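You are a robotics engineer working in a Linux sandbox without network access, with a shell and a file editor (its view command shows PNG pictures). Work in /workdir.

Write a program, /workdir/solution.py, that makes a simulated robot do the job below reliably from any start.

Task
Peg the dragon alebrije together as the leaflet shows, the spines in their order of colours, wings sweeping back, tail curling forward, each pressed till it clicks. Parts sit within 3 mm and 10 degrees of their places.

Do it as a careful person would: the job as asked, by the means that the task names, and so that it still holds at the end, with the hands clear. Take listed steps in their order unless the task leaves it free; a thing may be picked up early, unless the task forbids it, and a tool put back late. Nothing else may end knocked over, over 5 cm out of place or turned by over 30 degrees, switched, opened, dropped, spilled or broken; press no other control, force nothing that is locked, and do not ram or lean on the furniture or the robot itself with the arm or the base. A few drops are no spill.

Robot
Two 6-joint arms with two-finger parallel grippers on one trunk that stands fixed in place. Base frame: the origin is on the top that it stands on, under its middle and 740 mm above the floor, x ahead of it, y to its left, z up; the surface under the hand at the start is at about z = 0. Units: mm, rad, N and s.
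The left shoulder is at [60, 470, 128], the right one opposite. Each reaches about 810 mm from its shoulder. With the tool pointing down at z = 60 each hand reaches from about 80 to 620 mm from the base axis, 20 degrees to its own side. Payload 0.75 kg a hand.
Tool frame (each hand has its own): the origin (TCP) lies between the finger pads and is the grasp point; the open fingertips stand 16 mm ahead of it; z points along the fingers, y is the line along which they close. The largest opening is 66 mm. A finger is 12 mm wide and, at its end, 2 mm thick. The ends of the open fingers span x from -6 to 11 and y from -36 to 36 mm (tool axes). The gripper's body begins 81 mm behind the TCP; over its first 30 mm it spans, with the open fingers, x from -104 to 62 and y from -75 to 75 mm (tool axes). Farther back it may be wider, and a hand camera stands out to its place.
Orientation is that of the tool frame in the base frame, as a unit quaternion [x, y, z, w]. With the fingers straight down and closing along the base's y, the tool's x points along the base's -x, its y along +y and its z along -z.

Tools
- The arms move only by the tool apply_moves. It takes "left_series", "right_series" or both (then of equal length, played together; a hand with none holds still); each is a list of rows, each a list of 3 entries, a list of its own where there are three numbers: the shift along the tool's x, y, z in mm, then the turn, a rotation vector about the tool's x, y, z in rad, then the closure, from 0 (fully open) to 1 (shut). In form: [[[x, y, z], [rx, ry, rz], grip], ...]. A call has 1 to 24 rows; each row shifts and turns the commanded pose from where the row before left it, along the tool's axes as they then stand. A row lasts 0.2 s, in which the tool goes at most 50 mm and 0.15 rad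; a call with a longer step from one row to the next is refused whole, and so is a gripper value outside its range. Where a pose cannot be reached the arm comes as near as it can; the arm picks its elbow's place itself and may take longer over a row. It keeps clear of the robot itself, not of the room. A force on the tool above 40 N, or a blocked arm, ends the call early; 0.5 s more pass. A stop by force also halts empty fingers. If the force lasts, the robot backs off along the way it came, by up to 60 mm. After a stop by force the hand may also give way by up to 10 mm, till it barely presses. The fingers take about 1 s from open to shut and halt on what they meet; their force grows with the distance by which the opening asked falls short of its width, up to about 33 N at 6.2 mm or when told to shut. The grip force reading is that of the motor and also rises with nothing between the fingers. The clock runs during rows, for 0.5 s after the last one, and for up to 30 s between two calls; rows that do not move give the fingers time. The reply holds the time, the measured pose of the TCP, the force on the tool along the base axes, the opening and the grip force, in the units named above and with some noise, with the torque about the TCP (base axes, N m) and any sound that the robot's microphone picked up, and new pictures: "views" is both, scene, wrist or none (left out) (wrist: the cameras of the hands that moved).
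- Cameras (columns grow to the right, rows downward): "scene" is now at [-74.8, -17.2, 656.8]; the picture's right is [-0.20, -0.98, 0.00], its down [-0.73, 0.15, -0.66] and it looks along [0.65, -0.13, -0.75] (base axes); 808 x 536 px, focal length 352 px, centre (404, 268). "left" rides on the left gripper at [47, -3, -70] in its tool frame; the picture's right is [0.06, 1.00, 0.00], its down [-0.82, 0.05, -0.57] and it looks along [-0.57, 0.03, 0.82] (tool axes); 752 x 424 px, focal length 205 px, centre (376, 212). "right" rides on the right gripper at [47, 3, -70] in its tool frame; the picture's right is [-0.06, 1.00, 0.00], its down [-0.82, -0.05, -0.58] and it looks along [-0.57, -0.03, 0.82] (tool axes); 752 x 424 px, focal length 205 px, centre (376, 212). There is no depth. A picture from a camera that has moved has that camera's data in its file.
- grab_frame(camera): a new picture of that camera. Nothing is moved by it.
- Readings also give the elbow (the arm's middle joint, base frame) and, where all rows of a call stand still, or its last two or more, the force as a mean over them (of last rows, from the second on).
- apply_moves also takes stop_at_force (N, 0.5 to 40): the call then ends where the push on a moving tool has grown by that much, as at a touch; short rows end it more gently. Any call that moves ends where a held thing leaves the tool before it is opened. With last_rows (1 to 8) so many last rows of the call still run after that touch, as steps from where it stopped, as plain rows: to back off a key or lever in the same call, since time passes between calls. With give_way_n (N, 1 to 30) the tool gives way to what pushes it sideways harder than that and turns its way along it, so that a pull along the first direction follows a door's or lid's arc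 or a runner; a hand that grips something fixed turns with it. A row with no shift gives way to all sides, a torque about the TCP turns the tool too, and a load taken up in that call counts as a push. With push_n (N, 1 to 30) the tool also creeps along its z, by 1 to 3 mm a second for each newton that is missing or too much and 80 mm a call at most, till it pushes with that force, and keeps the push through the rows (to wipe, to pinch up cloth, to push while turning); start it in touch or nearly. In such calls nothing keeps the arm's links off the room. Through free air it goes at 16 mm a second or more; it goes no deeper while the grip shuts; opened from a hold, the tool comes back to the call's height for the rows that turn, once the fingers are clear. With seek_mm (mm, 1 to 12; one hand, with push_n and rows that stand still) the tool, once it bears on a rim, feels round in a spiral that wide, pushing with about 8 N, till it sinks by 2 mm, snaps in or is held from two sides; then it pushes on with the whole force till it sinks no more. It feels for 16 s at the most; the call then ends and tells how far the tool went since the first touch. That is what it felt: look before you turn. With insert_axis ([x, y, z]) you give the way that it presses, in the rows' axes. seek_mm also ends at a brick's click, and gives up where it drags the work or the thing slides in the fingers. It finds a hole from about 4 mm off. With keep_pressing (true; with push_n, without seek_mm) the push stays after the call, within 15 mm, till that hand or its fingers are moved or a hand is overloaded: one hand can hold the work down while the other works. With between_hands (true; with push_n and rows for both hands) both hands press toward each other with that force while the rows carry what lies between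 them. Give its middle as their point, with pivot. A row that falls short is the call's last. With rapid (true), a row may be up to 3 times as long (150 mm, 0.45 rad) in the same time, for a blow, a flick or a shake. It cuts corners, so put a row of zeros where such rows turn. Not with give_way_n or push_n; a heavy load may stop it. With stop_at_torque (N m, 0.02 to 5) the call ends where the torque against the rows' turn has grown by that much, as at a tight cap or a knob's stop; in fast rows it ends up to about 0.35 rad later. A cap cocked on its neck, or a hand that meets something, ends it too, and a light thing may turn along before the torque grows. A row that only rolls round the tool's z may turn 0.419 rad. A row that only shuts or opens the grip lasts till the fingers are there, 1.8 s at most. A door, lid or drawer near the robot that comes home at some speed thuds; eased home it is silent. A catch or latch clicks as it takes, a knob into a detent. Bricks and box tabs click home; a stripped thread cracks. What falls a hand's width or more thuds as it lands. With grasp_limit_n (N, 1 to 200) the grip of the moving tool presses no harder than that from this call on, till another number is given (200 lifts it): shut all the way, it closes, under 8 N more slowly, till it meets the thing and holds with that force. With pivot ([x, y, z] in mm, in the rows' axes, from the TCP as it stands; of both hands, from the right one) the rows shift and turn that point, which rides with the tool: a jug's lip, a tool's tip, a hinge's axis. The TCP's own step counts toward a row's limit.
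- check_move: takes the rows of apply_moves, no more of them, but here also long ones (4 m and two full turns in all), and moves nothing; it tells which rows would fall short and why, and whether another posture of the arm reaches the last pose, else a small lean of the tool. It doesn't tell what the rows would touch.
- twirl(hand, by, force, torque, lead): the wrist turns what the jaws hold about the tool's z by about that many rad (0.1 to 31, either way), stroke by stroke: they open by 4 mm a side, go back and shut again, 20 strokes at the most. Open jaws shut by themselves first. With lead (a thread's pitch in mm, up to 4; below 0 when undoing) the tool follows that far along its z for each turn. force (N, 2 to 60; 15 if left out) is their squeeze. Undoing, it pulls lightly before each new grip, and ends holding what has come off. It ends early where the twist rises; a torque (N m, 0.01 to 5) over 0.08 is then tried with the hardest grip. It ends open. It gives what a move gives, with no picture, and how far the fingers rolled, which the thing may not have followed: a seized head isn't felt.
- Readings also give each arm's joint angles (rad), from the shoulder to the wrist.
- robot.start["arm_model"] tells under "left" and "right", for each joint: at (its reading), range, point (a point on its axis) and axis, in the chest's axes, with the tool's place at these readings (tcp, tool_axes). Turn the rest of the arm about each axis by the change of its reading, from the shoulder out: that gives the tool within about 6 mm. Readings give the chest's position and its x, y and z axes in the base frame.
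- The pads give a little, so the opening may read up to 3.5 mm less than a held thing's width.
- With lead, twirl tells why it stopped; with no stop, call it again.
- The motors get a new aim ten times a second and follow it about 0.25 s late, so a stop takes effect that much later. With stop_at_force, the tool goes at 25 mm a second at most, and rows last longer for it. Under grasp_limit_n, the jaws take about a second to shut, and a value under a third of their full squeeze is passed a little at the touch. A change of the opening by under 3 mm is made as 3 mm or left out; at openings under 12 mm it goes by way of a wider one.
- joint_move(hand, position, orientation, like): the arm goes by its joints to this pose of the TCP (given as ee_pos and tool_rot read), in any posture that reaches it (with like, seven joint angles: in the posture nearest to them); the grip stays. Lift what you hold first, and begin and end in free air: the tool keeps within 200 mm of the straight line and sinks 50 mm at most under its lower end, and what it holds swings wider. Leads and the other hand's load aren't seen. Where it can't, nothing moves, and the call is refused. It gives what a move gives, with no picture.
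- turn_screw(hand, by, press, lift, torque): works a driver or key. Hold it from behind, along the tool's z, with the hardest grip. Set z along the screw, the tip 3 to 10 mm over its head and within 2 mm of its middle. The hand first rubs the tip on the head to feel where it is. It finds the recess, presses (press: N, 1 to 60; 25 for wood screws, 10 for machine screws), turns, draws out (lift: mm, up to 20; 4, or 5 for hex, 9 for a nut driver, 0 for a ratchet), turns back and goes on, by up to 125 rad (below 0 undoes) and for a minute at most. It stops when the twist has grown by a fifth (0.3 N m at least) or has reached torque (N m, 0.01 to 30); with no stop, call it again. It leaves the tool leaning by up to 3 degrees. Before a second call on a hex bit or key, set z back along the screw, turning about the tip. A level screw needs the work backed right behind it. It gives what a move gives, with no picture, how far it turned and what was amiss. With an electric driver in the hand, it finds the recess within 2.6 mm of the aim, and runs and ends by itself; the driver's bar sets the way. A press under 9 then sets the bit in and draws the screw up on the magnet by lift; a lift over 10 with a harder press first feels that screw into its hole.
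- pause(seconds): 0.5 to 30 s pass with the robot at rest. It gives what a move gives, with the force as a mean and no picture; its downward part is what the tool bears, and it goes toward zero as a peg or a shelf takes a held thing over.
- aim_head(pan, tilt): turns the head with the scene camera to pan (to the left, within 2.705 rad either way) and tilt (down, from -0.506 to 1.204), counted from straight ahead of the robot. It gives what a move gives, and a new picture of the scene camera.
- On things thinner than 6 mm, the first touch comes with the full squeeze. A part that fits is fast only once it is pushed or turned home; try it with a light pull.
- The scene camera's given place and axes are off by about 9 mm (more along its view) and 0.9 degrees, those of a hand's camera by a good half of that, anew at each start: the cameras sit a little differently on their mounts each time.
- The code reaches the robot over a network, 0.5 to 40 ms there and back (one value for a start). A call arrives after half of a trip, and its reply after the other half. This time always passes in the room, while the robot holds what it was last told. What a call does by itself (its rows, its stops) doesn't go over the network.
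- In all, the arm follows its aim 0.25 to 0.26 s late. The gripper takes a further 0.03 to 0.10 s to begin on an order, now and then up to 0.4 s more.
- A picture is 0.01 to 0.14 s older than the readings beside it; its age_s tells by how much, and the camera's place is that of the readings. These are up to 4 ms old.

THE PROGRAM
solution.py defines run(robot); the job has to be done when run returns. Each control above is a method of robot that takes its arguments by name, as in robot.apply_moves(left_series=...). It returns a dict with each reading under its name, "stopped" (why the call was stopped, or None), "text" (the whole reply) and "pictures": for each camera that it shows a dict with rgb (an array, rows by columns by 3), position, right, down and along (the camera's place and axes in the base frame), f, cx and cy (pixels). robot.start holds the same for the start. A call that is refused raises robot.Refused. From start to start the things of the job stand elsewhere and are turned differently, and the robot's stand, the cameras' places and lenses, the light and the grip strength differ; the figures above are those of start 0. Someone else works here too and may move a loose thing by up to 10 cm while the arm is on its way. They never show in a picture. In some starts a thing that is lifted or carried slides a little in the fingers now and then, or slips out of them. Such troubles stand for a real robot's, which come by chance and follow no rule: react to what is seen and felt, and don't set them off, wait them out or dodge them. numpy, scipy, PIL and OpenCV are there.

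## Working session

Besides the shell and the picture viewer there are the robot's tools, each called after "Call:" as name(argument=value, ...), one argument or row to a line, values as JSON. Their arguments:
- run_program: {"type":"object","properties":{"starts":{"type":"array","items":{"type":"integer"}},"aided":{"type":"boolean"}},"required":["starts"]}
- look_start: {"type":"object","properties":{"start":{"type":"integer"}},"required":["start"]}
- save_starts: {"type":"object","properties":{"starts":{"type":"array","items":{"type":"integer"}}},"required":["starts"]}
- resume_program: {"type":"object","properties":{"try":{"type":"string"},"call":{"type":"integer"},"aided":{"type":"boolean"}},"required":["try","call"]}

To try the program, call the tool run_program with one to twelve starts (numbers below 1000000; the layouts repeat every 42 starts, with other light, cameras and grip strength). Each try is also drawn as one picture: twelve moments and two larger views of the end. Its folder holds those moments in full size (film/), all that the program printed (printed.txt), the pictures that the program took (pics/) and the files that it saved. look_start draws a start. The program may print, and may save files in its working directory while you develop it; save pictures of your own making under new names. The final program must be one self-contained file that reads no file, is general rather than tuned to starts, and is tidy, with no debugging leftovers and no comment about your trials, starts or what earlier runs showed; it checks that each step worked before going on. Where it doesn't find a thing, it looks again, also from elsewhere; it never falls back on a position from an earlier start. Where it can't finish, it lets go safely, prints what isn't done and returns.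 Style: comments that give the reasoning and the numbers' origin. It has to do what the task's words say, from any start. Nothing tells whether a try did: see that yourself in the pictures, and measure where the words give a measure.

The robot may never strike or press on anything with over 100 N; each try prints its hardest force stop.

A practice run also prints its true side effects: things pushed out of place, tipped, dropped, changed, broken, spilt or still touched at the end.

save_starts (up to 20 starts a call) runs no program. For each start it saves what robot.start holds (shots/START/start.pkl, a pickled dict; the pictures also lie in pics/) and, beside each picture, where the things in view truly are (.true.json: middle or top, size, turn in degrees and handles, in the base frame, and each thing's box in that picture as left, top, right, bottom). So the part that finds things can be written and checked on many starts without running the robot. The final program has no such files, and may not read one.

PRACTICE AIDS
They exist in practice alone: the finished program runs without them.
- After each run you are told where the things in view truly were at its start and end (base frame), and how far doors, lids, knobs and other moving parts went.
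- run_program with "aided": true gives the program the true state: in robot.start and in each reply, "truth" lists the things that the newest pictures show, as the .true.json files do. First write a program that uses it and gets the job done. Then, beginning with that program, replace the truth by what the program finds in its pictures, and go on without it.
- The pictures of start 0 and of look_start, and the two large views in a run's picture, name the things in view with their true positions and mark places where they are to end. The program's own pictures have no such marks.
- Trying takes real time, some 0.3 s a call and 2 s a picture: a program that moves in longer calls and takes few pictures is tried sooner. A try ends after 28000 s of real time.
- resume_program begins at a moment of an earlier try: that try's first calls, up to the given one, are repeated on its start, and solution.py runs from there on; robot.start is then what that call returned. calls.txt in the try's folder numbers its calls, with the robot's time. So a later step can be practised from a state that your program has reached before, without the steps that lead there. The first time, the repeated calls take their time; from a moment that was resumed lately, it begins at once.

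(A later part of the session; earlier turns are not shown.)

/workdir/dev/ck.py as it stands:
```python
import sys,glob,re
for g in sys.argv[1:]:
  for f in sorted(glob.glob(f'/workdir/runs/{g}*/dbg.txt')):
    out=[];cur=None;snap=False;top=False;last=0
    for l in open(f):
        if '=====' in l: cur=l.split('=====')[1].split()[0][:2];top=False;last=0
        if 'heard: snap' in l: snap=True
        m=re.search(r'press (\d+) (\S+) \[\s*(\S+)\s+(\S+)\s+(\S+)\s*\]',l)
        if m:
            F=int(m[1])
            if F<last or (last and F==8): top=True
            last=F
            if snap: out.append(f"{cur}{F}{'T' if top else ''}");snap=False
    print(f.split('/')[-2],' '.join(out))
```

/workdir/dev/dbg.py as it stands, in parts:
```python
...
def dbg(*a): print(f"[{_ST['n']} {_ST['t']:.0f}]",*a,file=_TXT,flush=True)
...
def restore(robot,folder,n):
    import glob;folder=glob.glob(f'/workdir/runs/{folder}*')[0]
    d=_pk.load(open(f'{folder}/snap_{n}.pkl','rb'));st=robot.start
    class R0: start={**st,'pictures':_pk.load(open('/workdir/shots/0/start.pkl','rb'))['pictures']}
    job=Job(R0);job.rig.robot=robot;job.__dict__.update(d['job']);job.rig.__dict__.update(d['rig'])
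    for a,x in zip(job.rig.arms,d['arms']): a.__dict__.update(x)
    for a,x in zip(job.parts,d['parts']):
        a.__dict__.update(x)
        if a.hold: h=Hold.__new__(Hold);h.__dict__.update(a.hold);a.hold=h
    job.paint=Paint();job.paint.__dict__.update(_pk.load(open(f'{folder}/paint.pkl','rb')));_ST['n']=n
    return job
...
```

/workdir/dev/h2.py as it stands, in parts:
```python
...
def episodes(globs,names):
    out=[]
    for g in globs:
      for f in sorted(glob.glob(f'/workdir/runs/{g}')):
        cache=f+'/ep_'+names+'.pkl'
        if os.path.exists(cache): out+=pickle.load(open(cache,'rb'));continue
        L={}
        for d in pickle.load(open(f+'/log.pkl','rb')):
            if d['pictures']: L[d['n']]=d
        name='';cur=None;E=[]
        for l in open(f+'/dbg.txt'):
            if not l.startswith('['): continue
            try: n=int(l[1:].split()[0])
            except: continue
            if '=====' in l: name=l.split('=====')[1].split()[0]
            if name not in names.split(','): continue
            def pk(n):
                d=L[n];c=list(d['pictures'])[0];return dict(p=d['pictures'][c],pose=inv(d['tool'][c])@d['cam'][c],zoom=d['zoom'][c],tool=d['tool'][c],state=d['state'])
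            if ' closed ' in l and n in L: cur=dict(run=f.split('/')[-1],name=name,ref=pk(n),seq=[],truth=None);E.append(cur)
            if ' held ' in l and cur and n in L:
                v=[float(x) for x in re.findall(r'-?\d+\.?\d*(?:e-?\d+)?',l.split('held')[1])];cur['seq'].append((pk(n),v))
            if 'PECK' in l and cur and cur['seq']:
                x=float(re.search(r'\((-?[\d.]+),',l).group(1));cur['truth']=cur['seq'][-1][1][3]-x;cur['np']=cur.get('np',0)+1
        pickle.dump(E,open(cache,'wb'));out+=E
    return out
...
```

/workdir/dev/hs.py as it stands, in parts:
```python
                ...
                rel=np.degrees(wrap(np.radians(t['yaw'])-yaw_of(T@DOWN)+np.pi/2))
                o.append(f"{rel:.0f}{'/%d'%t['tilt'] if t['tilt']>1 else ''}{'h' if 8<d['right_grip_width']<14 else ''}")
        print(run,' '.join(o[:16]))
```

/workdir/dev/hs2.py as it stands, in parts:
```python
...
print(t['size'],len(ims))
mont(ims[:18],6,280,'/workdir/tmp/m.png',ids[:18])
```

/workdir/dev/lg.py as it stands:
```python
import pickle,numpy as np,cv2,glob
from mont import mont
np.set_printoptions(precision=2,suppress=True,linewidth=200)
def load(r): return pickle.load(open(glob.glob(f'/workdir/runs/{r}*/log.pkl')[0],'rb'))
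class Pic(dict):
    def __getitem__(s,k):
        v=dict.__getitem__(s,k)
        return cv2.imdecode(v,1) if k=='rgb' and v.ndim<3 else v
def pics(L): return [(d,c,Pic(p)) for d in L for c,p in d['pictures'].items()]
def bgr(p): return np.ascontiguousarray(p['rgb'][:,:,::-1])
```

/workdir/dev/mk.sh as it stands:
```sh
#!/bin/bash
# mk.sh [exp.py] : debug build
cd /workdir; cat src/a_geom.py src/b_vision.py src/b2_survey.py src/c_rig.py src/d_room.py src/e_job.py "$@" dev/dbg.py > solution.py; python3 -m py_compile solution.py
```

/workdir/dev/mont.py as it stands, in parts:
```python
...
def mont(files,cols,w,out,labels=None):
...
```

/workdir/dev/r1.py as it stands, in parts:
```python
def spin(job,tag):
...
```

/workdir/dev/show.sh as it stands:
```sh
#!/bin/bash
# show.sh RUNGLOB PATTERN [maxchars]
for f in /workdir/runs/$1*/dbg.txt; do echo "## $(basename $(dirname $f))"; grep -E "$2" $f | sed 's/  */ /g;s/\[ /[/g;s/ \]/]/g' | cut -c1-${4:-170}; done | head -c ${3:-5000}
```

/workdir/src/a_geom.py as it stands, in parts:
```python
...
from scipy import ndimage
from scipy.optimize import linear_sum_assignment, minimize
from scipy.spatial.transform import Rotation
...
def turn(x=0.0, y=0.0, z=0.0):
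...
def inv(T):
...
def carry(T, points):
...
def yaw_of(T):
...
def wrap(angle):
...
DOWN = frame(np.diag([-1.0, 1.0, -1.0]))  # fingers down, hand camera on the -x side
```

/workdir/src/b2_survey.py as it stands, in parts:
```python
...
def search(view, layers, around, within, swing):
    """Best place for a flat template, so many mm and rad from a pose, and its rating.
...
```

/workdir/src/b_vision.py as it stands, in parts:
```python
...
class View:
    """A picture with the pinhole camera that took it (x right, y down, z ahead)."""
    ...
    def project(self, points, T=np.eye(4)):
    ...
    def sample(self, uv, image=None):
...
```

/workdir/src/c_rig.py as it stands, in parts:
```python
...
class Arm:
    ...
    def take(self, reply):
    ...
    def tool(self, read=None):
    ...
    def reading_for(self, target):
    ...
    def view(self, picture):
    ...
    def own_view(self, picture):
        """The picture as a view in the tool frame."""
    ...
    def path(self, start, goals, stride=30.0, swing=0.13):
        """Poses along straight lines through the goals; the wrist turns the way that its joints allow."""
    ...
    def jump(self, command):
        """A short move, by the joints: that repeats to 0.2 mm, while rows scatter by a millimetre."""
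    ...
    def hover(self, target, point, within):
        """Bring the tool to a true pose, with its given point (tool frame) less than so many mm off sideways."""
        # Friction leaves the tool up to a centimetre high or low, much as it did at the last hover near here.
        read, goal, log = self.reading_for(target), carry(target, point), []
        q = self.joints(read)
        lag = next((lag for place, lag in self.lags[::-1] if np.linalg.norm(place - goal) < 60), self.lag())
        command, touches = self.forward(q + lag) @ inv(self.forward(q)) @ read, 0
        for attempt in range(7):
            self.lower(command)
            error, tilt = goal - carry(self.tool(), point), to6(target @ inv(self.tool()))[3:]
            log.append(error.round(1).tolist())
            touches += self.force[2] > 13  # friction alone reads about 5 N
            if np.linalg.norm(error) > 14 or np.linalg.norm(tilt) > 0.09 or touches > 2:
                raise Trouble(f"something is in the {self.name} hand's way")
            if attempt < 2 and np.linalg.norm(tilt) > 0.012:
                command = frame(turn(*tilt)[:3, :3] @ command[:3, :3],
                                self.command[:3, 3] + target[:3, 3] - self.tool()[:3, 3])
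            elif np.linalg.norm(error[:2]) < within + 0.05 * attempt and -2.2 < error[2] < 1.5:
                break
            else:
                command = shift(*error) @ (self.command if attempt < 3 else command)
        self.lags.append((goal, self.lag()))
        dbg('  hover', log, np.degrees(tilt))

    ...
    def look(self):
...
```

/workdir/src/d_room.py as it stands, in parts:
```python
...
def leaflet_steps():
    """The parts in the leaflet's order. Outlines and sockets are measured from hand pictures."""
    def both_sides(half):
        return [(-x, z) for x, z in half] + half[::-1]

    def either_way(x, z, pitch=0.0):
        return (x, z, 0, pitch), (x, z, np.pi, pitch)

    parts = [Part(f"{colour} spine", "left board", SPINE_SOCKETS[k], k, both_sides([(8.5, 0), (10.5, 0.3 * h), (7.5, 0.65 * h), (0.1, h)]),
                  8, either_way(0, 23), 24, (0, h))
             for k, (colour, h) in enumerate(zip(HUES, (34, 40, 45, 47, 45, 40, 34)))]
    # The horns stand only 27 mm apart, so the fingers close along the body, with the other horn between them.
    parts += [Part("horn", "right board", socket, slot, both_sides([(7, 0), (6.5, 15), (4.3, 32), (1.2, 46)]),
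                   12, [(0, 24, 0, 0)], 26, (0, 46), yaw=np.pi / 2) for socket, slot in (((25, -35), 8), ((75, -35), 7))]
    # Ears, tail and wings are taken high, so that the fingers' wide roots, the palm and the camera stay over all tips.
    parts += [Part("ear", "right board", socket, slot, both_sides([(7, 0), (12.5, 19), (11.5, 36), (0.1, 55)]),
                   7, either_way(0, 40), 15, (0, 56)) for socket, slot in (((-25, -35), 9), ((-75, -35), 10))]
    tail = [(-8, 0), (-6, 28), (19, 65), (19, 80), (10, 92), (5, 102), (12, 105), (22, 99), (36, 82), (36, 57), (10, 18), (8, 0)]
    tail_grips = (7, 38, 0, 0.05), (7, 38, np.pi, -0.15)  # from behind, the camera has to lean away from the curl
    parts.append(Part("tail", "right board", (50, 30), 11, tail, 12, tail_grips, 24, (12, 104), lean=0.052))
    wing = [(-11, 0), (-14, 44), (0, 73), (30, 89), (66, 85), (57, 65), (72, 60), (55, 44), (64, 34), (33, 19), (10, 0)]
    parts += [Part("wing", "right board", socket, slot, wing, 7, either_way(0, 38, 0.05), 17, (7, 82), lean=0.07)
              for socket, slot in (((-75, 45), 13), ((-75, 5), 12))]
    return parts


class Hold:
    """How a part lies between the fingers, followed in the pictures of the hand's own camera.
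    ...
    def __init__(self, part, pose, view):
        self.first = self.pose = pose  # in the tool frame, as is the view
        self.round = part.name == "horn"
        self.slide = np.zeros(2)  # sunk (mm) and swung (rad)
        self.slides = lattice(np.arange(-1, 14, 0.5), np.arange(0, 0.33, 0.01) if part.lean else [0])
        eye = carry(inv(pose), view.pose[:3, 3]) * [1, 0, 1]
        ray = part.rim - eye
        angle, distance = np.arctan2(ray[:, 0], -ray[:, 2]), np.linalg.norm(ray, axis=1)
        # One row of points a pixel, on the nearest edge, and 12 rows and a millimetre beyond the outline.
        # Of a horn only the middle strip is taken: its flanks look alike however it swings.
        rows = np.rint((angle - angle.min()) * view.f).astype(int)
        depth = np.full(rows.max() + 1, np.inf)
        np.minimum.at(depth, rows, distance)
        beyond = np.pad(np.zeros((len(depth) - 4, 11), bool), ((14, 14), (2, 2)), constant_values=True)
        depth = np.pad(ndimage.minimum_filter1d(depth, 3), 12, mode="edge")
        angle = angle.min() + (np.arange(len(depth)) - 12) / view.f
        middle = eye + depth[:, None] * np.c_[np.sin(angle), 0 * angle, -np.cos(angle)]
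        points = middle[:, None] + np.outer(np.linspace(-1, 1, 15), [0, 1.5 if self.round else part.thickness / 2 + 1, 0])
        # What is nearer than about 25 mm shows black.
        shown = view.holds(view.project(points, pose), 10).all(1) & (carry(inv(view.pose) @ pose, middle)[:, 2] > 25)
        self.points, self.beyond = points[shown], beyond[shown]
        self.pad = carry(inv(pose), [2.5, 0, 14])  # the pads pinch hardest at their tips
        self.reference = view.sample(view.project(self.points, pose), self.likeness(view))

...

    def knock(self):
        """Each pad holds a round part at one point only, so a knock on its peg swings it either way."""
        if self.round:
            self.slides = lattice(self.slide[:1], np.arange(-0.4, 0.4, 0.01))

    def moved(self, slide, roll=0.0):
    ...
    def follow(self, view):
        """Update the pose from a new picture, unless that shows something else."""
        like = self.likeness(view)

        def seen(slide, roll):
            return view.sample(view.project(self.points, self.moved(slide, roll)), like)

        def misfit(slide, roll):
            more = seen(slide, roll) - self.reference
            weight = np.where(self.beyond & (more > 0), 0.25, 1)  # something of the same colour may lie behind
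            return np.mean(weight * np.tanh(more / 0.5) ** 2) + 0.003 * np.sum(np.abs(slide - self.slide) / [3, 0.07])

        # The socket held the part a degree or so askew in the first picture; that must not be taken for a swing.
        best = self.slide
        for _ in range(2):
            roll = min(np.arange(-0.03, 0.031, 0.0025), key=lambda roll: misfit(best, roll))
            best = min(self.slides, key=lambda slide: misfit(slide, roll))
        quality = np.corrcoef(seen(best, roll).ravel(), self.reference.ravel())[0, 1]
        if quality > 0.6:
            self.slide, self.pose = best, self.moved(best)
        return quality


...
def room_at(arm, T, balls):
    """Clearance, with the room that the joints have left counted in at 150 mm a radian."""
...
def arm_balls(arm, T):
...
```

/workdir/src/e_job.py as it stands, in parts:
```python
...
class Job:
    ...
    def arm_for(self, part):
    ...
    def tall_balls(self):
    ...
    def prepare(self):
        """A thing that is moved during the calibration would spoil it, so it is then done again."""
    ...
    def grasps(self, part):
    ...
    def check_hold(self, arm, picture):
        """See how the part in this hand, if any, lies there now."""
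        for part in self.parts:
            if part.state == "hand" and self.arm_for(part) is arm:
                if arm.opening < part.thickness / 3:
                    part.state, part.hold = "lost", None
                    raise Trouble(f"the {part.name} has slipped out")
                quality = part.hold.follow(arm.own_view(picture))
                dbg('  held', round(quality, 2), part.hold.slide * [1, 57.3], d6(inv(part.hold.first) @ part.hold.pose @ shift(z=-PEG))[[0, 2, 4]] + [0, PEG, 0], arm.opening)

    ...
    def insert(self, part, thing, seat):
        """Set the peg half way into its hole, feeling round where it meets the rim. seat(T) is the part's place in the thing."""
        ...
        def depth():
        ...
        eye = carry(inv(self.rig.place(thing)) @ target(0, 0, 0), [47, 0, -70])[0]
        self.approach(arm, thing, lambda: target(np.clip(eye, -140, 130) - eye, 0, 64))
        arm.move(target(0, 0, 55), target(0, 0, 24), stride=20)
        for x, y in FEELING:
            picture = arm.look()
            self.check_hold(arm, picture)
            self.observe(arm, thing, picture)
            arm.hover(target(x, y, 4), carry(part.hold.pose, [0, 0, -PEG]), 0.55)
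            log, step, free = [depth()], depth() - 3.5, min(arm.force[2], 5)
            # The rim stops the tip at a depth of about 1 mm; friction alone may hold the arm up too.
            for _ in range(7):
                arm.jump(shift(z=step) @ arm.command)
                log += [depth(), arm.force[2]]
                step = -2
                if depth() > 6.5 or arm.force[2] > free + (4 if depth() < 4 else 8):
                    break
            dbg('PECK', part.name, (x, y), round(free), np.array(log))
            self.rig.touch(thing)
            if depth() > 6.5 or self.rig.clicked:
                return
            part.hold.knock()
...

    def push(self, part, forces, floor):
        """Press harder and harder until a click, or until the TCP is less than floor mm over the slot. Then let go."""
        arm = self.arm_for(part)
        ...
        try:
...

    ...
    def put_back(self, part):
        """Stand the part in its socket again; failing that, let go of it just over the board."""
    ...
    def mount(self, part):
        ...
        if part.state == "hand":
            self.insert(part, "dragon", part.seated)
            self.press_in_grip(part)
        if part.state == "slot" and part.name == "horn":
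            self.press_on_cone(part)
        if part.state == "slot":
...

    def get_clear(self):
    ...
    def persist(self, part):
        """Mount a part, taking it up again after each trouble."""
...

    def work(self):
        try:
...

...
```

```bash
cd /workdir; bash dev/show.sh 048 "SPIN|PECK|press|cone|TROUBLE" 4000 130; cd dev; python ck.py 047 2>&1 | head -c 1500
```

```text
## 048_start2
[306 486] PECK horn (0, 0) 4 [-3.68 2.41 5. 5.2 4.6 6.62 5.5]
[307 487] SPIN in -22 140.0 1 [1.23 0.99 4.54] [-121.86 16.08 149.32] False
[309 489] SPIN push8 -22 138.0 1 [-0.08 -2.13 9.49] [-121.89 15.41 146.27] False
[311 492] SPIN push12 -23 137.0 2 [1.02 -0.95 13.] [-122.44 15.27 144.78] True
[313 493] SPIN back -24 137.0 2 [0.2 -2.59 5.73] [-122.44 15.27 144.68] True
[315 496] SPIN open -24 137.0 0 [-0.66 -0.94 -0.49] [-122.35 15.22 144.78] True
[319 499] SPIN up -24 137.0 0 [0.02 -0.31 -5.3] [-118.96 14.25 218.14] True
[320 500] SPIN end -24 137.0 0 [-0.08 -0.28 -5.23] [-118.84 14.06 218.35] True
[344 536] PECK horn (0, 0) 4 [-4.43 2.57 4.9 5.37 3.7 7.38 4.5]
[345 536] SPIN in 0 141.0 1 [0.84 0.78 4.83] [-122.31 -11.81 148.44] False
[347 539] SPIN push8 0 138.0 1 [-0.6 -2.28 9.09] [-122.06 -12.19 144.87] False
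[349 542] SPIN push12 1 138.0 2 [1.04 -0.32 14.2] [-122.34 -12.48 144.3] False
[351 543] SPIN back 1 138.0 2 [-1.74 -4.39 5.63] [-122.38 -12.35 144.4] False
[353 546] SPIN open 1 138.0 0 [-0.73 -0.66 -0.28] [-122.29 -12.4 144.5] False
[357 549] SPIN up 1 138.0 0 [-0.43 -1.1 -5.44] [-120.09 -14.18 216.84] False
[364 556] cone 7.8 [2.95 5.1 4.3]
[365 558] press 8 0.1 [3.07 4.8 10.84] 7.8
[366 560] press 13 -0.0 [2.71 3.68 15.46] 7.8
[367 562] press 18 1.3 [0.82 0.59 20.61] 8.1
[373 568] SPIN end 2 137.0 0 [-0.05 -0.95 -5.14] [-120.61 -11.98 216.61] True
047_start0 re24 or13 ye24 bl8 bl18 pu24 pi13 ho18T ho18T ea8 ea8 ta13 wi8 wi13
047_start1 re24 or8 ye14T gr30 bl24 pu18 pi18 ho18T ho30T ea24 ea24 ta13 wi8 wi24
047_start13 re24 or13 ye18 gr24 bl18 pu13 pi18 ho18T ho18T ea18 ea24 ta18 wi8 wi13
047_start2 re18 or13 ye8 gr8 bl24 pu8 pi13 ho13T ho18T ea24 ea18 ta13 wi8 wi8
047_start3 re13 or24 ye13 gr13 bl24 pu24 pi8 ho12 ho18T ea24 ea18 ta24 wi8 wi18
047_start33 re24 or20T ye8 gr18 bl8 pu24 pi24 ho18T ho8 ea8 ea18 ta24 wi8 wi8
047_start36 re18 or24 ye24 gr13 bl25T pu8 pi8 ho24T ho12 ea8 ea13 ta24 wi24 wi18
047_start4 re13 or18 ye18 gr24 bl8 pu8 pi24 ho8 ho18T ea30 ea18 ta13 wi18 wi13
047_start40 re24 or8 ye18 gr8 bl24 pu30 pi8 ho18T ho24T ea13 ea13 ta13 wi24 wi8
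047_start41 re18 or18 ye18 gr18 bl24 pu13 pi13 ho24T ho12 ea24 ea13 ta8 wi30 wi24
047_start5 re18 or24 gr8 gr20T bl8 pu24 pi13 ho13T ho12 ea13 ea18 ta8 wi20T wi24
047_start6 re18 or13 ye18 gr8 bl8 pu8 pi24 ho18T ho18T ea24 ea13 ta13 wi24 wi8
```

```bash
cd /workdir; python - <<'E'
s=open('src/d_room.py').read()
s=s.replace("""        self.first = self.pose = pose  # in the tool frame, as is the view
""","""        self.first = self.pose = pose  # in the tool frame, as is the view
        self.first_view = view
""")
s=s.replace('''    def knock(self):''','''    def spin(self, view):
        """How far a horn has turned about its own axis since it was taken, by its dark dots; 0 if they are not made out."""
        step = 0.025  # rad round the horn, about half a pixel

        def unrolled(view, pose):
            z, angle = np.meshgrid(np.arange(0, 34, 0.4), np.pi + step * np.arange(-46, 47), indexing="ij")
            radius = np.interp(z, (0, 15, 32, 46), (6, 5.7, 3.9, 1))
            points = np.stack([radius * np.cos(angle), radius * np.sin(angle), z], -1)
            tone = np.log(view.sample(view.project(points, pose)).sum(2) + 30)
            return cv2.morphologyEx(tone, cv2.MORPH_BLACKHAT, np.ones((15, 1)))

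        score = cv2.matchTemplate(unrolled(view, self.pose), unrolled(self.first_view, self.first)[15:-15, 28:-28], cv2.TM_CCOEFF_NORMED)
        self.score, self.at = score.max(), np.unravel_index(score.argmax(), score.shape)
        self.ims = unrolled(self.first_view, self.first), unrolled(view, self.pose)
        return step * (score.max(0).argmax() - 28) * (score.max() > 0.5)

    def knock(self):''')
open('src/d_room.py','w').write(s)
E
cd dev; cat > hs3.py <<'E'
from core import *
import sys,os
def eps(run):
    cache=f'/workdir/runs/{run}/ep_spin.pkl'
    if os.path.exists(cache): return pickle.load(open(cache,'rb'))
    E=[];cur=None
    for d in pickle.load(open(f'/workdir/runs/{run}/log.pkl','rb')):
        if not 9.5<d.get('right_grip_width',0)<13: cur=None;continue
        if 'right' not in d['pictures'] or not d.get('truth'): continue
        T=d['tool']['right'];hs=[t for t in d['truth'] if 'horn' in t['name'] and np.linalg.norm(t['centre']-T[:3,3])<16]
        if not hs: continue
        rel=np.degrees(wrap(np.radians(hs[0]['yaw'])-yaw_of(T@DOWN)+np.pi/2))
        if cur is None: cur=[];E.append(cur)
        cur.append(dict(p=d['pictures']['right'],pose=inv(T)@d['cam']['right'],zoom=d['zoom']['right'],rel=rel))
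    pickle.dump(E,open(cache,'wb'));return E
def V(k): return View({**k['p'],'rgb':cv2.imdecode(k['p']['rgb'],1)},k['pose'],k['zoom'])
part=leaflet_steps()[7];A=[];ims=[]
for g in sys.argv[1:]:
  for f in sorted(glob.glob(f'/workdir/runs/{g}')):
    run=f.split('/')[-1]
    for e in eps(run):
        h=Hold(part,inv(part.grasps[0]),V(e[0]));o=[];show=False
        for k in e[1:]:
            v=V(k);h.follow(v);s=np.degrees(h.spin(v));t=k['rel']-e[0]['rel'];A.append((t,s,h.score));o.append(f"{t:.0f}>{s:.0f}q{h.score:.2f}z{h.at[0]-15}")
            if abs(t)>5 or abs(t-s)>3.5 or h.score<.65: show=True
        if show: print(run,*o[:7]);ims+=[np.uint8(np.clip(255-i*400,0,255))[...,None].repeat(3,2) for i in h.ims]
A=np.array(A);print(len(A),'err sd',np.std(A[:,1]-A[:,0]),'mean',np.mean(A[:,1]-A[:,0]),'score',np.percentile(A[:,2],[0,5,50]))
mont(ims[:24],8,200,'/workdir/tmp/m.png',list(range(24)))
E
python hs3.py '047_*' '048_*' '042_*' '041_*' | head -c 3500
```

```text
047_start1 0>0q0.98z0 23>24q0.96z0 23>24q0.97z0
047_start4 0>0q0.99z0 20>23q0.95z0 21>23q0.96z0
047_start41 -0>0q1.00z0 18>20q0.96z-1 17>20q0.95z-1
048_start2 -0>0q0.99z0 -0>0q0.98z-1 -0>0q0.98z-1 -22>-23q0.90z1 -22>-23q0.87z1 -23>-26q0.74z2 -24>-26q0.74z2
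048_start2 0>0q0.99z0 -0>0q0.98z-1 -0>0q0.98z-1 -0>0q0.98z-1 -0>3q0.88z5 1>4q0.65z7 1>4q0.65z8
042_start34 0>0q0.99z0 24>26q0.93z0 23>26q0.94z0
042_start35 0>0q0.98z0 -14>-16q0.95z2 -14>-16q0.95z2 -14>-16q0.95z2 -13>-16q0.94z2 -11>-13q0.95z3 -10>-11q0.96z1
042_start35 0>0q0.99z0 -0>0q0.99z0 0>0q0.99z0 -0>0q0.99z0 0>0q0.99z0 -24>-26q0.95z2 -24>-26q0.95z1
041_start19 -0>0q0.98z0 0>0q0.98z0 13>16q0.97z-1 14>16q0.97z-1 13>17q0.96z1 13>16q0.96z0 12>16q0.97z-1
041_start26 -0>0q0.98z0 -20>-23q0.92z1 -20>-21q0.89z1
240 err sd 0.9921914813411232 mean 0.23310298313517425 score [0.65 0.91 0.98]
```

```bash
cd /workdir; python - <<'E'
s=open('src/d_room.py').read()
s=s.replace("radius = np.interp(z, (0, 15, 32, 46), (6, 5.7, 3.9, 1))","radius = np.interp(z, (0, 15, 32), (6.7, 6.3, 4.3))")
s=s.replace("""        self.score, self.at = score.max(), np.unravel_index(score.argmax(), score.shape)
        self.ims = unrolled(self.first_view, self.first), unrolled(view, self.pose)
""","")
open('src/d_room.py','w').write(s)
s=open('src/e_job.py').read()
s=s.replace('''    def push(self, part, forces, floor):''','''    def turn_back(self, part):
        """A horn may roll between the pads, on the way or on the hole's rim. While it is loose, turn it back."""
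        arm = self.arm_for(part)
        spin, axis = part.hold.spin(arm.own_view(arm.look())), arm.tool() @ part.hold.pose
        around = np.r_[self.tall_balls(), arm_balls(self.left, self.left.tool())]
        dbg('SPUN', round(np.degrees(spin)))
        for angle in np.arange(abs(spin), 0.06, -0.05):  # as far as there is room; 3 degrees are not worth it
            twist = axis @ turn(z=-np.sign(spin) * angle) @ inv(axis)
            if room_at(arm, twist @ arm.tool(), around) > 0:
                dbg('TWIST', round(np.degrees(angle)))
                return arm.jump(twist @ arm.command)

    def push(self, part, forces, floor):''')
s=s.replace('''            self.insert(part, "dragon", part.seated)
''','''            self.insert(part, "dragon", part.seated)
            if part.name == "horn" and not self.rig.clicked:
                self.turn_back(part)
''')
open('src/e_job.py','w').write(s)
E
cat > dev/r2.py <<'E'
def run(robot):
    import glob,re
    for f in glob.glob('/workdir/runs/047_*/dbg.txt'):
        folder=f.split('/')[-2]
        n,t=[int(x) for x in re.search(r'\[(\d+) (\d+)\] ===== horn',open(f).read()).groups()]
        d=_pk.load(open(f'/workdir/runs/{folder}/snap_{n}.pkl','rb'))
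        if abs(t-robot.start['time'])<3 and np.abs(d['arms'][0]['read'][:3,3]-robot.start['left_ee_pos']).max()<6: break
    else: print('no match');return
    job=restore(robot,folder+'/',n)
    for a in job.rig.arms: a.take(robot.start)
    for p in job.parts[7:9]: job.persist(p)
    job.get_clear()
E
sed -i "s#glob.glob(f'/workdir/runs/{folder}\*')\[0\]#(glob.glob(f'/workdir/runs/{folder}') or glob.glob(f'/workdir/runs/{folder}*'))[0]#" dev/dbg.py
bash dev/mk.sh dev/r2.py; grep -m1 "===== horn" runs/047_start{1,4,41,0}/dbg.txt
```

```text
runs/047_start1/dbg.txt:[322 484] ===== horn board
runs/047_start4/dbg.txt:[250 374] ===== horn board
runs/047_start41/dbg.txt:[262 404] ===== horn board
runs/047_start0/dbg.txt:[302 445] ===== horn board
```

Call:
resume_program(
  try="047_start2",
  call=278,
  aided=true,
)

```text
start 2: the program ran to its end; ended at 590 s after 104 calls; force stops 0; side effects: none; picture: runs/049_start2/film.png
truly, at the start (base frame, mm): dragon body middle [203.0, -167.0, 62.0], turned 176.0 degrees; red spine middle [314.0, 269.0, 28.0], turned -76.0 degrees; orange spine middle [262.0, 231.0, 31.0], turned -76.0 degrees; yellow spine middle [338.0, 172.0, 34.0], turned -76.0 degrees; green spine middle [286.0, 133.0, 35.0], turned -76.0 degrees; blue spine middle [250.0, 279.0, 34.0], turned -76.0 degrees; purple spine middle [326.0, 221.0, 31.0], turned -76.0 degrees; pink spine middle [274.0, 182.0, 28.0], turned -76.0 degrees; white horn middle [279.0, -418.0, 34.0], turned -74.0 degrees; yellow ear middle [251.0, -322.0, 39.0], turned -74.0 degrees; orange wing middle [299.0, -342.0, 56.0], turned -74.0 degrees; white horn middle [292.0, -466.0, 34.0], turned -74.0 degrees; yellow ear middle [265.0, -370.0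, 39.0], turned -74.0 degrees; orange wing middle [337.0, -331.0, 56.0], turned -74.0 degrees; green tail middle [353.0, -441.0, 63.0], turned -74.0 degrees; wing drying board middle [305.0, -384.0, 9.0], turned -74.0 degrees
truly, at the end (base frame, mm): dragon body middle [179.0, 4.0, 62.0], turned 121.0 degrees; red spine middle [199.0, -28.0, 96.0], turned 121.0 degrees; orange spine middle [186.0, -7.0, 101.0], turned 121.0 degrees; yellow spine middle [173.0, 13.0, 104.0], turned 121.0 degrees; green spine middle [161.0, 34.0, 105.0], turned 121.0 degrees; blue spine middle [148.0, 55.0, 103.0], turned 121.0 degrees; purple spine middle [135.0, 76.0, 99.0], turned 121.0 degrees; pink spine middle [123.0, 97.0, 94.0], turned 121.0 degrees; white horn middle [231.0, -107.0, 137.0], turned 123.0 degrees; yellow ear middle [252.0, -322.0, 39.0], turned -73.0 degrees; orange wing middle [299.0, -342.0, 56.0], turned -73.0 degrees; white horn middle [254.0, -93.0, 137.0], turned 121.0 degrees; yellow ear middle [266.0, -370.0, 39.0], turned -73.0 degrees; orange wing middle [338.0, -330.0, 56.0], turned -73.0 degrees; green tail middle [355.0, -440.0, 63.0], turned -73.0 degrees; wing drying board middle [307.0, -384.0, 9.0], turned -73.0 degrees
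```

```bash
cd /workdir; bash dev/show.sh 049 "SPUN|TWIST|PECK|press|cone|TROUBLE" 2000 130
```

```text
## 049_start2
[306 486] PECK horn (0, 0) 4 [-3.58 3.31 3.8 5.22 3.7 7.02 3.9]
[307 486] SPUN 11
[307 486] TWIST 11
[309 489] press 8 1.8 [1.21 0.52 10.93] 11.2
[310 491] press 12 2.2 [1.18 -0.21 15.23] 11.2
[322 503] cone 7.6 [2.07 2.94 3.15]
[323 505] press 8 0.4 [1.78 2.9 11.22] 7.6
[324 507] press 13 1.5 [1.66 2.24 15.67] 7.6
[351 546] PECK horn (0, 0) 4 [-4.11 2.66 3.7 4.27 4. 7.07 4.6]
[352 547] SPUN 1
[353 549] press 8 3.7 [1.7 1.09 10.85] 10.9
[354 550] press 12 4.1 [1.7 1.02 15.43] 10.9
[366 563] cone 7.3 [1.45 2.51 3.12]
[367 564] press 8 0.1 [2.26 3.94 11.38] 7.3
[368 566] press 13 0.7 [2.54 3.62 16.08] 7.3
[369 568] press 18 1.1 [2.3 3.52 20.49] 7.6
[370 570] press 24 4.8 [0.8 0.67 25.32] 8.4
```

Call:
resume_program(
  try="047_start4",
  call=250,
  aided=true,
)

```text
start 4: the program ran to its end; ended at 553 s after 125 calls; force stops 0; side effects: none; picture: runs/050_start4/film.png
truly, at the start (base frame, mm): dragon body middle [240.0, 33.0, 62.0], turned 144.0 degrees; red spine middle [294.0, 367.0, 28.0], turned -119.0 degrees; orange spine middle [229.0, 374.0, 31.0], turned -119.0 degrees; yellow spine middle [245.0, 279.0, 34.0], turned -119.0 degrees; green spine middle [181.0, 286.0, 35.0], turned -119.0 degrees; blue spine middle [253.0, 418.0, 34.0], turned -119.0 degrees; purple spine middle [269.0, 323.0, 31.0], turned -119.0 degrees; pink spine middle [205.0, 330.0, 28.0], turned -119.0 degrees; white horn middle [246.0, -330.0, 34.0], turned -105.0 degrees; yellow ear middle [272.0, -233.0, 39.0], turned -105.0 degrees; orange wing middle [302.0, -275.0, 56.0], turned -105.0 degrees; white horn middle [233.0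, -378.0, 34.0], turned -105.0 degrees; yellow ear middle [259.0, -282.0, 39.0], turned -105.0 degrees; orange wing middle [341.0, -285.0, 56.0], turned -105.0 degrees; green tail middle [298.0, -388.0, 63.0], turned -105.0 degrees; leaflet middle [543.0, 118.0, 133.0], turned -96.0 degrees
truly, at the end (base frame, mm): dragon body middle [245.0, -30.0, 62.0], turned 151.0 degrees; red spine middle [278.0, -48.0, 96.0], turned 151.0 degrees; orange spine middle [257.0, -36.0, 101.0], turned 151.0 degrees; yellow spine middle [235.0, -24.0, 104.0], turned 151.0 degrees; green spine middle [214.0, -12.0, 105.0], turned 151.0 degrees; blue spine middle [192.0, -1.0, 103.0], turned 151.0 degrees; purple spine middle [171.0, 11.0, 99.0], turned 151.0 degrees; pink spine middle [150.0, 23.0, 94.0], turned 151.0 degrees; white horn middle [345.0, -100.0, 137.0], turned 152.0 degrees; yellow ear middle [273.0, -232.0, 39.0], turned -105.0 degrees; orange wing middle [304.0, -274.0, 56.0], turned -105.0 degrees; white horn middle [358.0, -77.0, 137.0], turned 145.0 degrees; yellow ear middle [260.0, -280.0, 39.0], turned -105.0 degrees; orange wing middle [342.0, -284.0, 56.0], turned -105.0 degrees; green tail middle [299.0, -386.0, 63.0], turned -105.0 degrees; spine drying board middle [245.0, 337.0, 9.0], turned -120.0 degrees
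```

Call:
resume_program(
  try="047_start41",
  call=262,
  aided=true,
)

```text
start 41: the program ran to its end; ended at 628 s after 143 calls; force stops 0; side effects: none; picture: runs/051_start41/film.png
truly, at the start (base frame, mm): dragon body middle [221.0, -112.0, 62.0], turned -69.0 degrees; red spine middle [411.0, 265.0, 28.0], turned -103.0 degrees; orange spine middle [347.0, 254.0, 31.0], turned -103.0 degrees; yellow spine middle [389.0, 168.0, 34.0], turned -103.0 degrees; green spine middle [325.0, 156.0, 35.0], turned -103.0 degrees; blue spine middle [358.0, 303.0, 34.0], turned -103.0 degrees; purple spine middle [400.0, 216.0, 31.0], turned -103.0 degrees; pink spine middle [336.0, 205.0, 28.0], turned -103.0 degrees; white horn middle [273.0, -438.0, 34.0], turned -115.0 degrees; yellow ear middle [316.0, -348.0, 39.0], turned -115.0 degrees; orange wing middle [338.0, -394.0, 56.0], turned -115.0 degrees; white horn middle [251.0, -483.0, 34.0], turned -115.0 degrees; yellow ear middle [294.0, -393.0, 39.0], turned -115.0 degrees; orange wing middle [374.0, -411.0, 56.0], turned -115.0 degrees; green tail middle [313.0, -504.0, 63.0], turned -115.0 degrees; wing drying board middle [315.0, -431.0, 9.0], turned -115.0 degrees
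truly, at the end (base frame, mm): dragon body middle [263.0, -62.0, 62.0], turned 172.0 degrees; red spine middle [300.0, -67.0, 96.0], turned 172.0 degrees; orange spine middle [276.0, -64.0, 101.0], turned 172.0 degrees; yellow spine middle [252.0, -60.0, 104.0], turned 172.0 degrees; green spine middle [228.0, -57.0, 105.0], turned 172.0 degrees; blue spine middle [203.0, -53.0, 103.0], turned 172.0 degrees; purple spine middle [179.0, -50.0, 99.0], turned 172.0 degrees; pink spine middle [155.0, -46.0, 94.0], turned 172.0 degrees; white horn middle [382.0, -93.0, 137.0], turned 170.0 degrees; yellow ear middle [317.0, -347.0, 39.0], turned -115.0 degrees; orange wing middle [339.0, -394.0, 56.0], turned -115.0 degrees; white horn middle [385.0, -66.0, 137.0], turned 172.0 degrees; yellow ear middle [296.0, -393.0, 39.0], turned -115.0 degrees; orange wing middle [375.0, -411.0, 56.0], turned -115.0 degrees; green tail middle [315.0, -504.0, 63.0], turned -115.0 degrees; wing drying board middle [316.0, -430.0, 9.0], turned -115.0 degrees
```

```bash
cd /workdir; bash dev/show.sh '05[01]' "SPUN|TWIST|PECK|TROUBLE" 2000 130; cd dev; python tp.py tail '047_*' | cut -c1-110; python tp.py red '047_*' | cut -c1-110;  python hf3.py '047_*' | head -c 1500
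```

```text
## 050_start4
[311 472] PECK horn (0, 0) 3 [-5.38 2.79 2.1 5.29 1.3 6.09 1.6 8.08 2.6]
[312 472] SPUN 0
[344 513] PECK horn (0, 0) 3 [-4. 2.89 2.3 5.79 2.7 6.38 2.9 7.88 2.7]
[345 513] SPUN -3
## 051_start41
[349 549] PECK horn (0, 0) 4 [-5.45 2.66 2.4 5.05 3.6 6.85 3.]
[350 550] SPUN -19
[350 550] TWIST 19
[390 605] PECK horn (0, 0) 4 [-6.18 5.11 3.7 6.91 3.1]
[391 606] SPUN 16
[391 606] TWIST 16
047_start0 r531 cos+0.96 flip0 6/+20/t0 12/+19/t0
047_start1 r496 cos+0.96 flip0 6/+17/t0 13/+15/t0
047_start13 r469 cos+0.16 flip1 11/+3/t0 15/+2/t0 19/+0/t0
047_start2 r487 cos+0.63 flip0 6/+11/t0 14/+10/t0
047_start3 r416 cos-0.04 flip1 11/+1/t0 16/+1/t0 21/-2/t0 26/-4/t0
047_start33 r504 cos+0.89 flip0 7/+15/t0 13/+15/t0 18/+14/t0 24/+14/t0
047_start36 r504 cos+0.99 flip0 5/+16/t0 12/+16/t0 17/+15/t0 21/+14/t0
047_start4 r513 cos+0.40 flip0 7/+13/t0 13/+9/t0
047_start40 r518 cos+0.32 flip1 6/+17/t0 14/+11/t0
047_start41 r439 cos+0.09 flip1 11/+3/t0
047_start5 r513 cos+0.64 flip0 6/+14/t0
047_start6 r514 cos+0.57 flip0 6/+16/t0 13/+13/t0
047_start0 r529 cos-0.19 flip0 6/+13/t0 14/+6/t0 19/+1/t0 23/-3/t0
047_start1 r486 cos+0.11 flip0 10/+5/t0 16/+3/t0 20/-0/t0 26/-3/t0
047_start13 r495 cos+0.08 flip0 9/+6/t0 15/+2/t0 19/-1/t0 26/-3/t0
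047_start2 r514 cos-0.96 flip0 7/+14/t0 14/+10/t0 19/+8/t0
047_start3 r514 cos-0.18 flip0 7/+9/t0 14/+5/t0
047_start33 r532 cos-0.79 flip0 7/+15/t0 13/+12/t0 18/+8/t0 24/+7/t0
047_start36 r505 cos-0.10 flip0 10/+4/t0 15/+2/t0 19/-1/t0
047_start4 r501 cos-0.87 flip0 8/+12/t0 14/+9/t0
047_start40 r489 cos-0.84 flip0 9/+10/t0 14/+8/t0 20/+4/t0 26/+3/t0
047_start41 r375 cos+0.98 flip0 12/-1/t0 16/-4/t0 20/-5/t0
047_start5 r524 cos-0.80 flip0 7/+14/t0 14/+10/t0 19/+8/t0
047_start6 r516 cos-0.97 flip0 8/+11/t0 14/+9/t0 19/+6/t0
047_start0 
047_start1 34l red:DRAWN [-12,6,13]; 35l red:DRAWN [-12,6,12]
047_start13 
047_start2 
047_start3 
047_start33 
047_start36 
047_start4 
047_start40 38l red:DRAWN [-8,1,12]; 39l red:DRAWN [-12,2,12]
047_start41 
047_start5 
047_start6 34r red:DRAWN [-6,-11,14]; 35r red:DRAWN [-8,-11,13]
```

```bash
cd /workdir
python - <<'E'
s=open('src/a_geom.py').read()
s=s.replace("import linear_sum_assignment, minimize","import linear_sum_assignment")
s='''"""Pegs the dragon alebrije together in the leaflet's order: seven spines, horns, ears, tail, wings.

The head camera finds the dragon, the two drying boards and the leaflet. The arms' readings are
millimetres and degrees off, so every hand picture also feeds a filter that learns these errors.
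Each part is drawn from its board, set into its slot by sight and feel, and pressed until the
microphone hears its click. Where a slot is out of reach, the dragon is first slid nearer.
"""
'''+s
open('src/a_geom.py','w').write(s)

s=open('src/c_rig.py').read()
s=s.replace("read, goal, log = self.reading_for(target), carry(target, point), []","read, goal = self.reading_for(target), carry(target, point)\n        log = []  # dbg(")
s=s.replace("log.append(error.round(1).tolist())","log.append(error.round(1).tolist())  # dbg(")
open('src/c_rig.py','w').write(s)

s=open('src/e_job.py').read()
s=s.replace("log, step, free = [depth()], depth() - 3.5, min(arm.force[2], 5)","step, free = depth() - 3.5, min(arm.force[2], 5)\n            log = [depth()]  # dbg(")
s=s.replace("log += [depth(), arm.force[2]]","log += [depth(), arm.force[2]]  # dbg(")
s=s.replace("quality = part.hold.follow(arm.own_view(picture))","part.hold.follow(arm.own_view(picture))")
s=s.replace("dbg('  held', round(quality, 2),","dbg('  held', round(part.hold.quality, 2),")
old=s[s.index("    def work(self):"):s.index("def run(robot):")]
new='''    def assemble(self):
        """The order is binding, so the work ends at a part that cannot be mounted."""
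        self.prepare()
        for part in self.parts:
            self.persist(part)
            if part.state != "home":
                return

    def let_go(self):
        for part in self.parts:
            if part.state == "hand":
                self.put_back(part)

    def work(self):
        for step in (self.assemble, self.let_go, self.get_clear):
            try:
                step()
            except Trouble as trouble:
                print(trouble)
        missing = [p.name for p in self.parts if p.state != "home"]
        print("Not done: " + ", ".join(missing) if missing else "All parts have clicked home.")


'''
s=s.replace(old,new)
open('src/e_job.py','w').write(s)

s=open('src/d_room.py').read()
s=s.replace("""        quality = np.corrcoef(seen(best, roll).ravel(), self.reference.ravel())[0, 1]
        if quality > 0.6:
            self.slide, self.pose = best, self.moved(best)
        return quality
""","""        self.quality = np.corrcoef(seen(best, roll).ravel(), self.reference.ravel())[0, 1]  # dbg(
        if np.corrcoef(seen(best, roll).ravel(), self.reference.ravel())[0, 1] > 0.6:
            self.slide, self.pose = best, self.moved(best)
""")
open('src/d_room.py','w').write(s)
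E
cat > dev/final.sh <<'E'
#!/bin/bash
# final build: sources without the debug lines -> $1 (default solution.py)
cd /workdir; python3 - "${1:-solution.py}" <<'P'
import sys
parts=[open('src/'+f+'.py').read() for f in('a_geom','b_vision','b2_survey','c_rig','d_room','e_job')]
s='\n\n\n'.join(''.join(l for l in p.splitlines(True) if 'dbg(' not in l).strip('\n') for p in parts)+'\n'
open(sys.argv[1],'w').write(s);compile(s,'x','exec');print(len(s.splitlines()),'lines, longest',max(map(len,s.splitlines())))
P
E
bash dev/final.sh tmp/final.py; python -m pyflakes tmp/final.py 2>&1 | head; awk 'length>124{c++} END{print c}' tmp/final.py; bash dev/mk.sh; grep -n "dbg(" src/*.py | grep -v "^\S* *dbg(" | cut -c1-140
```

```text
1831 lines, longest 157
python3.13: No module named pyflakes
14
src/c_rig.py:193:        log = []  # dbg(
src/c_rig.py:200:            log.append(error.round(1).tolist())  # dbg(
src/d_room.py:145:        self.quality = np.corrcoef(seen(best, roll).ravel(), self.reference.ravel())[0, 1]  # dbg(
src/e_job.py:499:            log = [depth()]  # dbg(
src/e_job.py:503:                log += [depth(), arm.force[2]]  # dbg(
```

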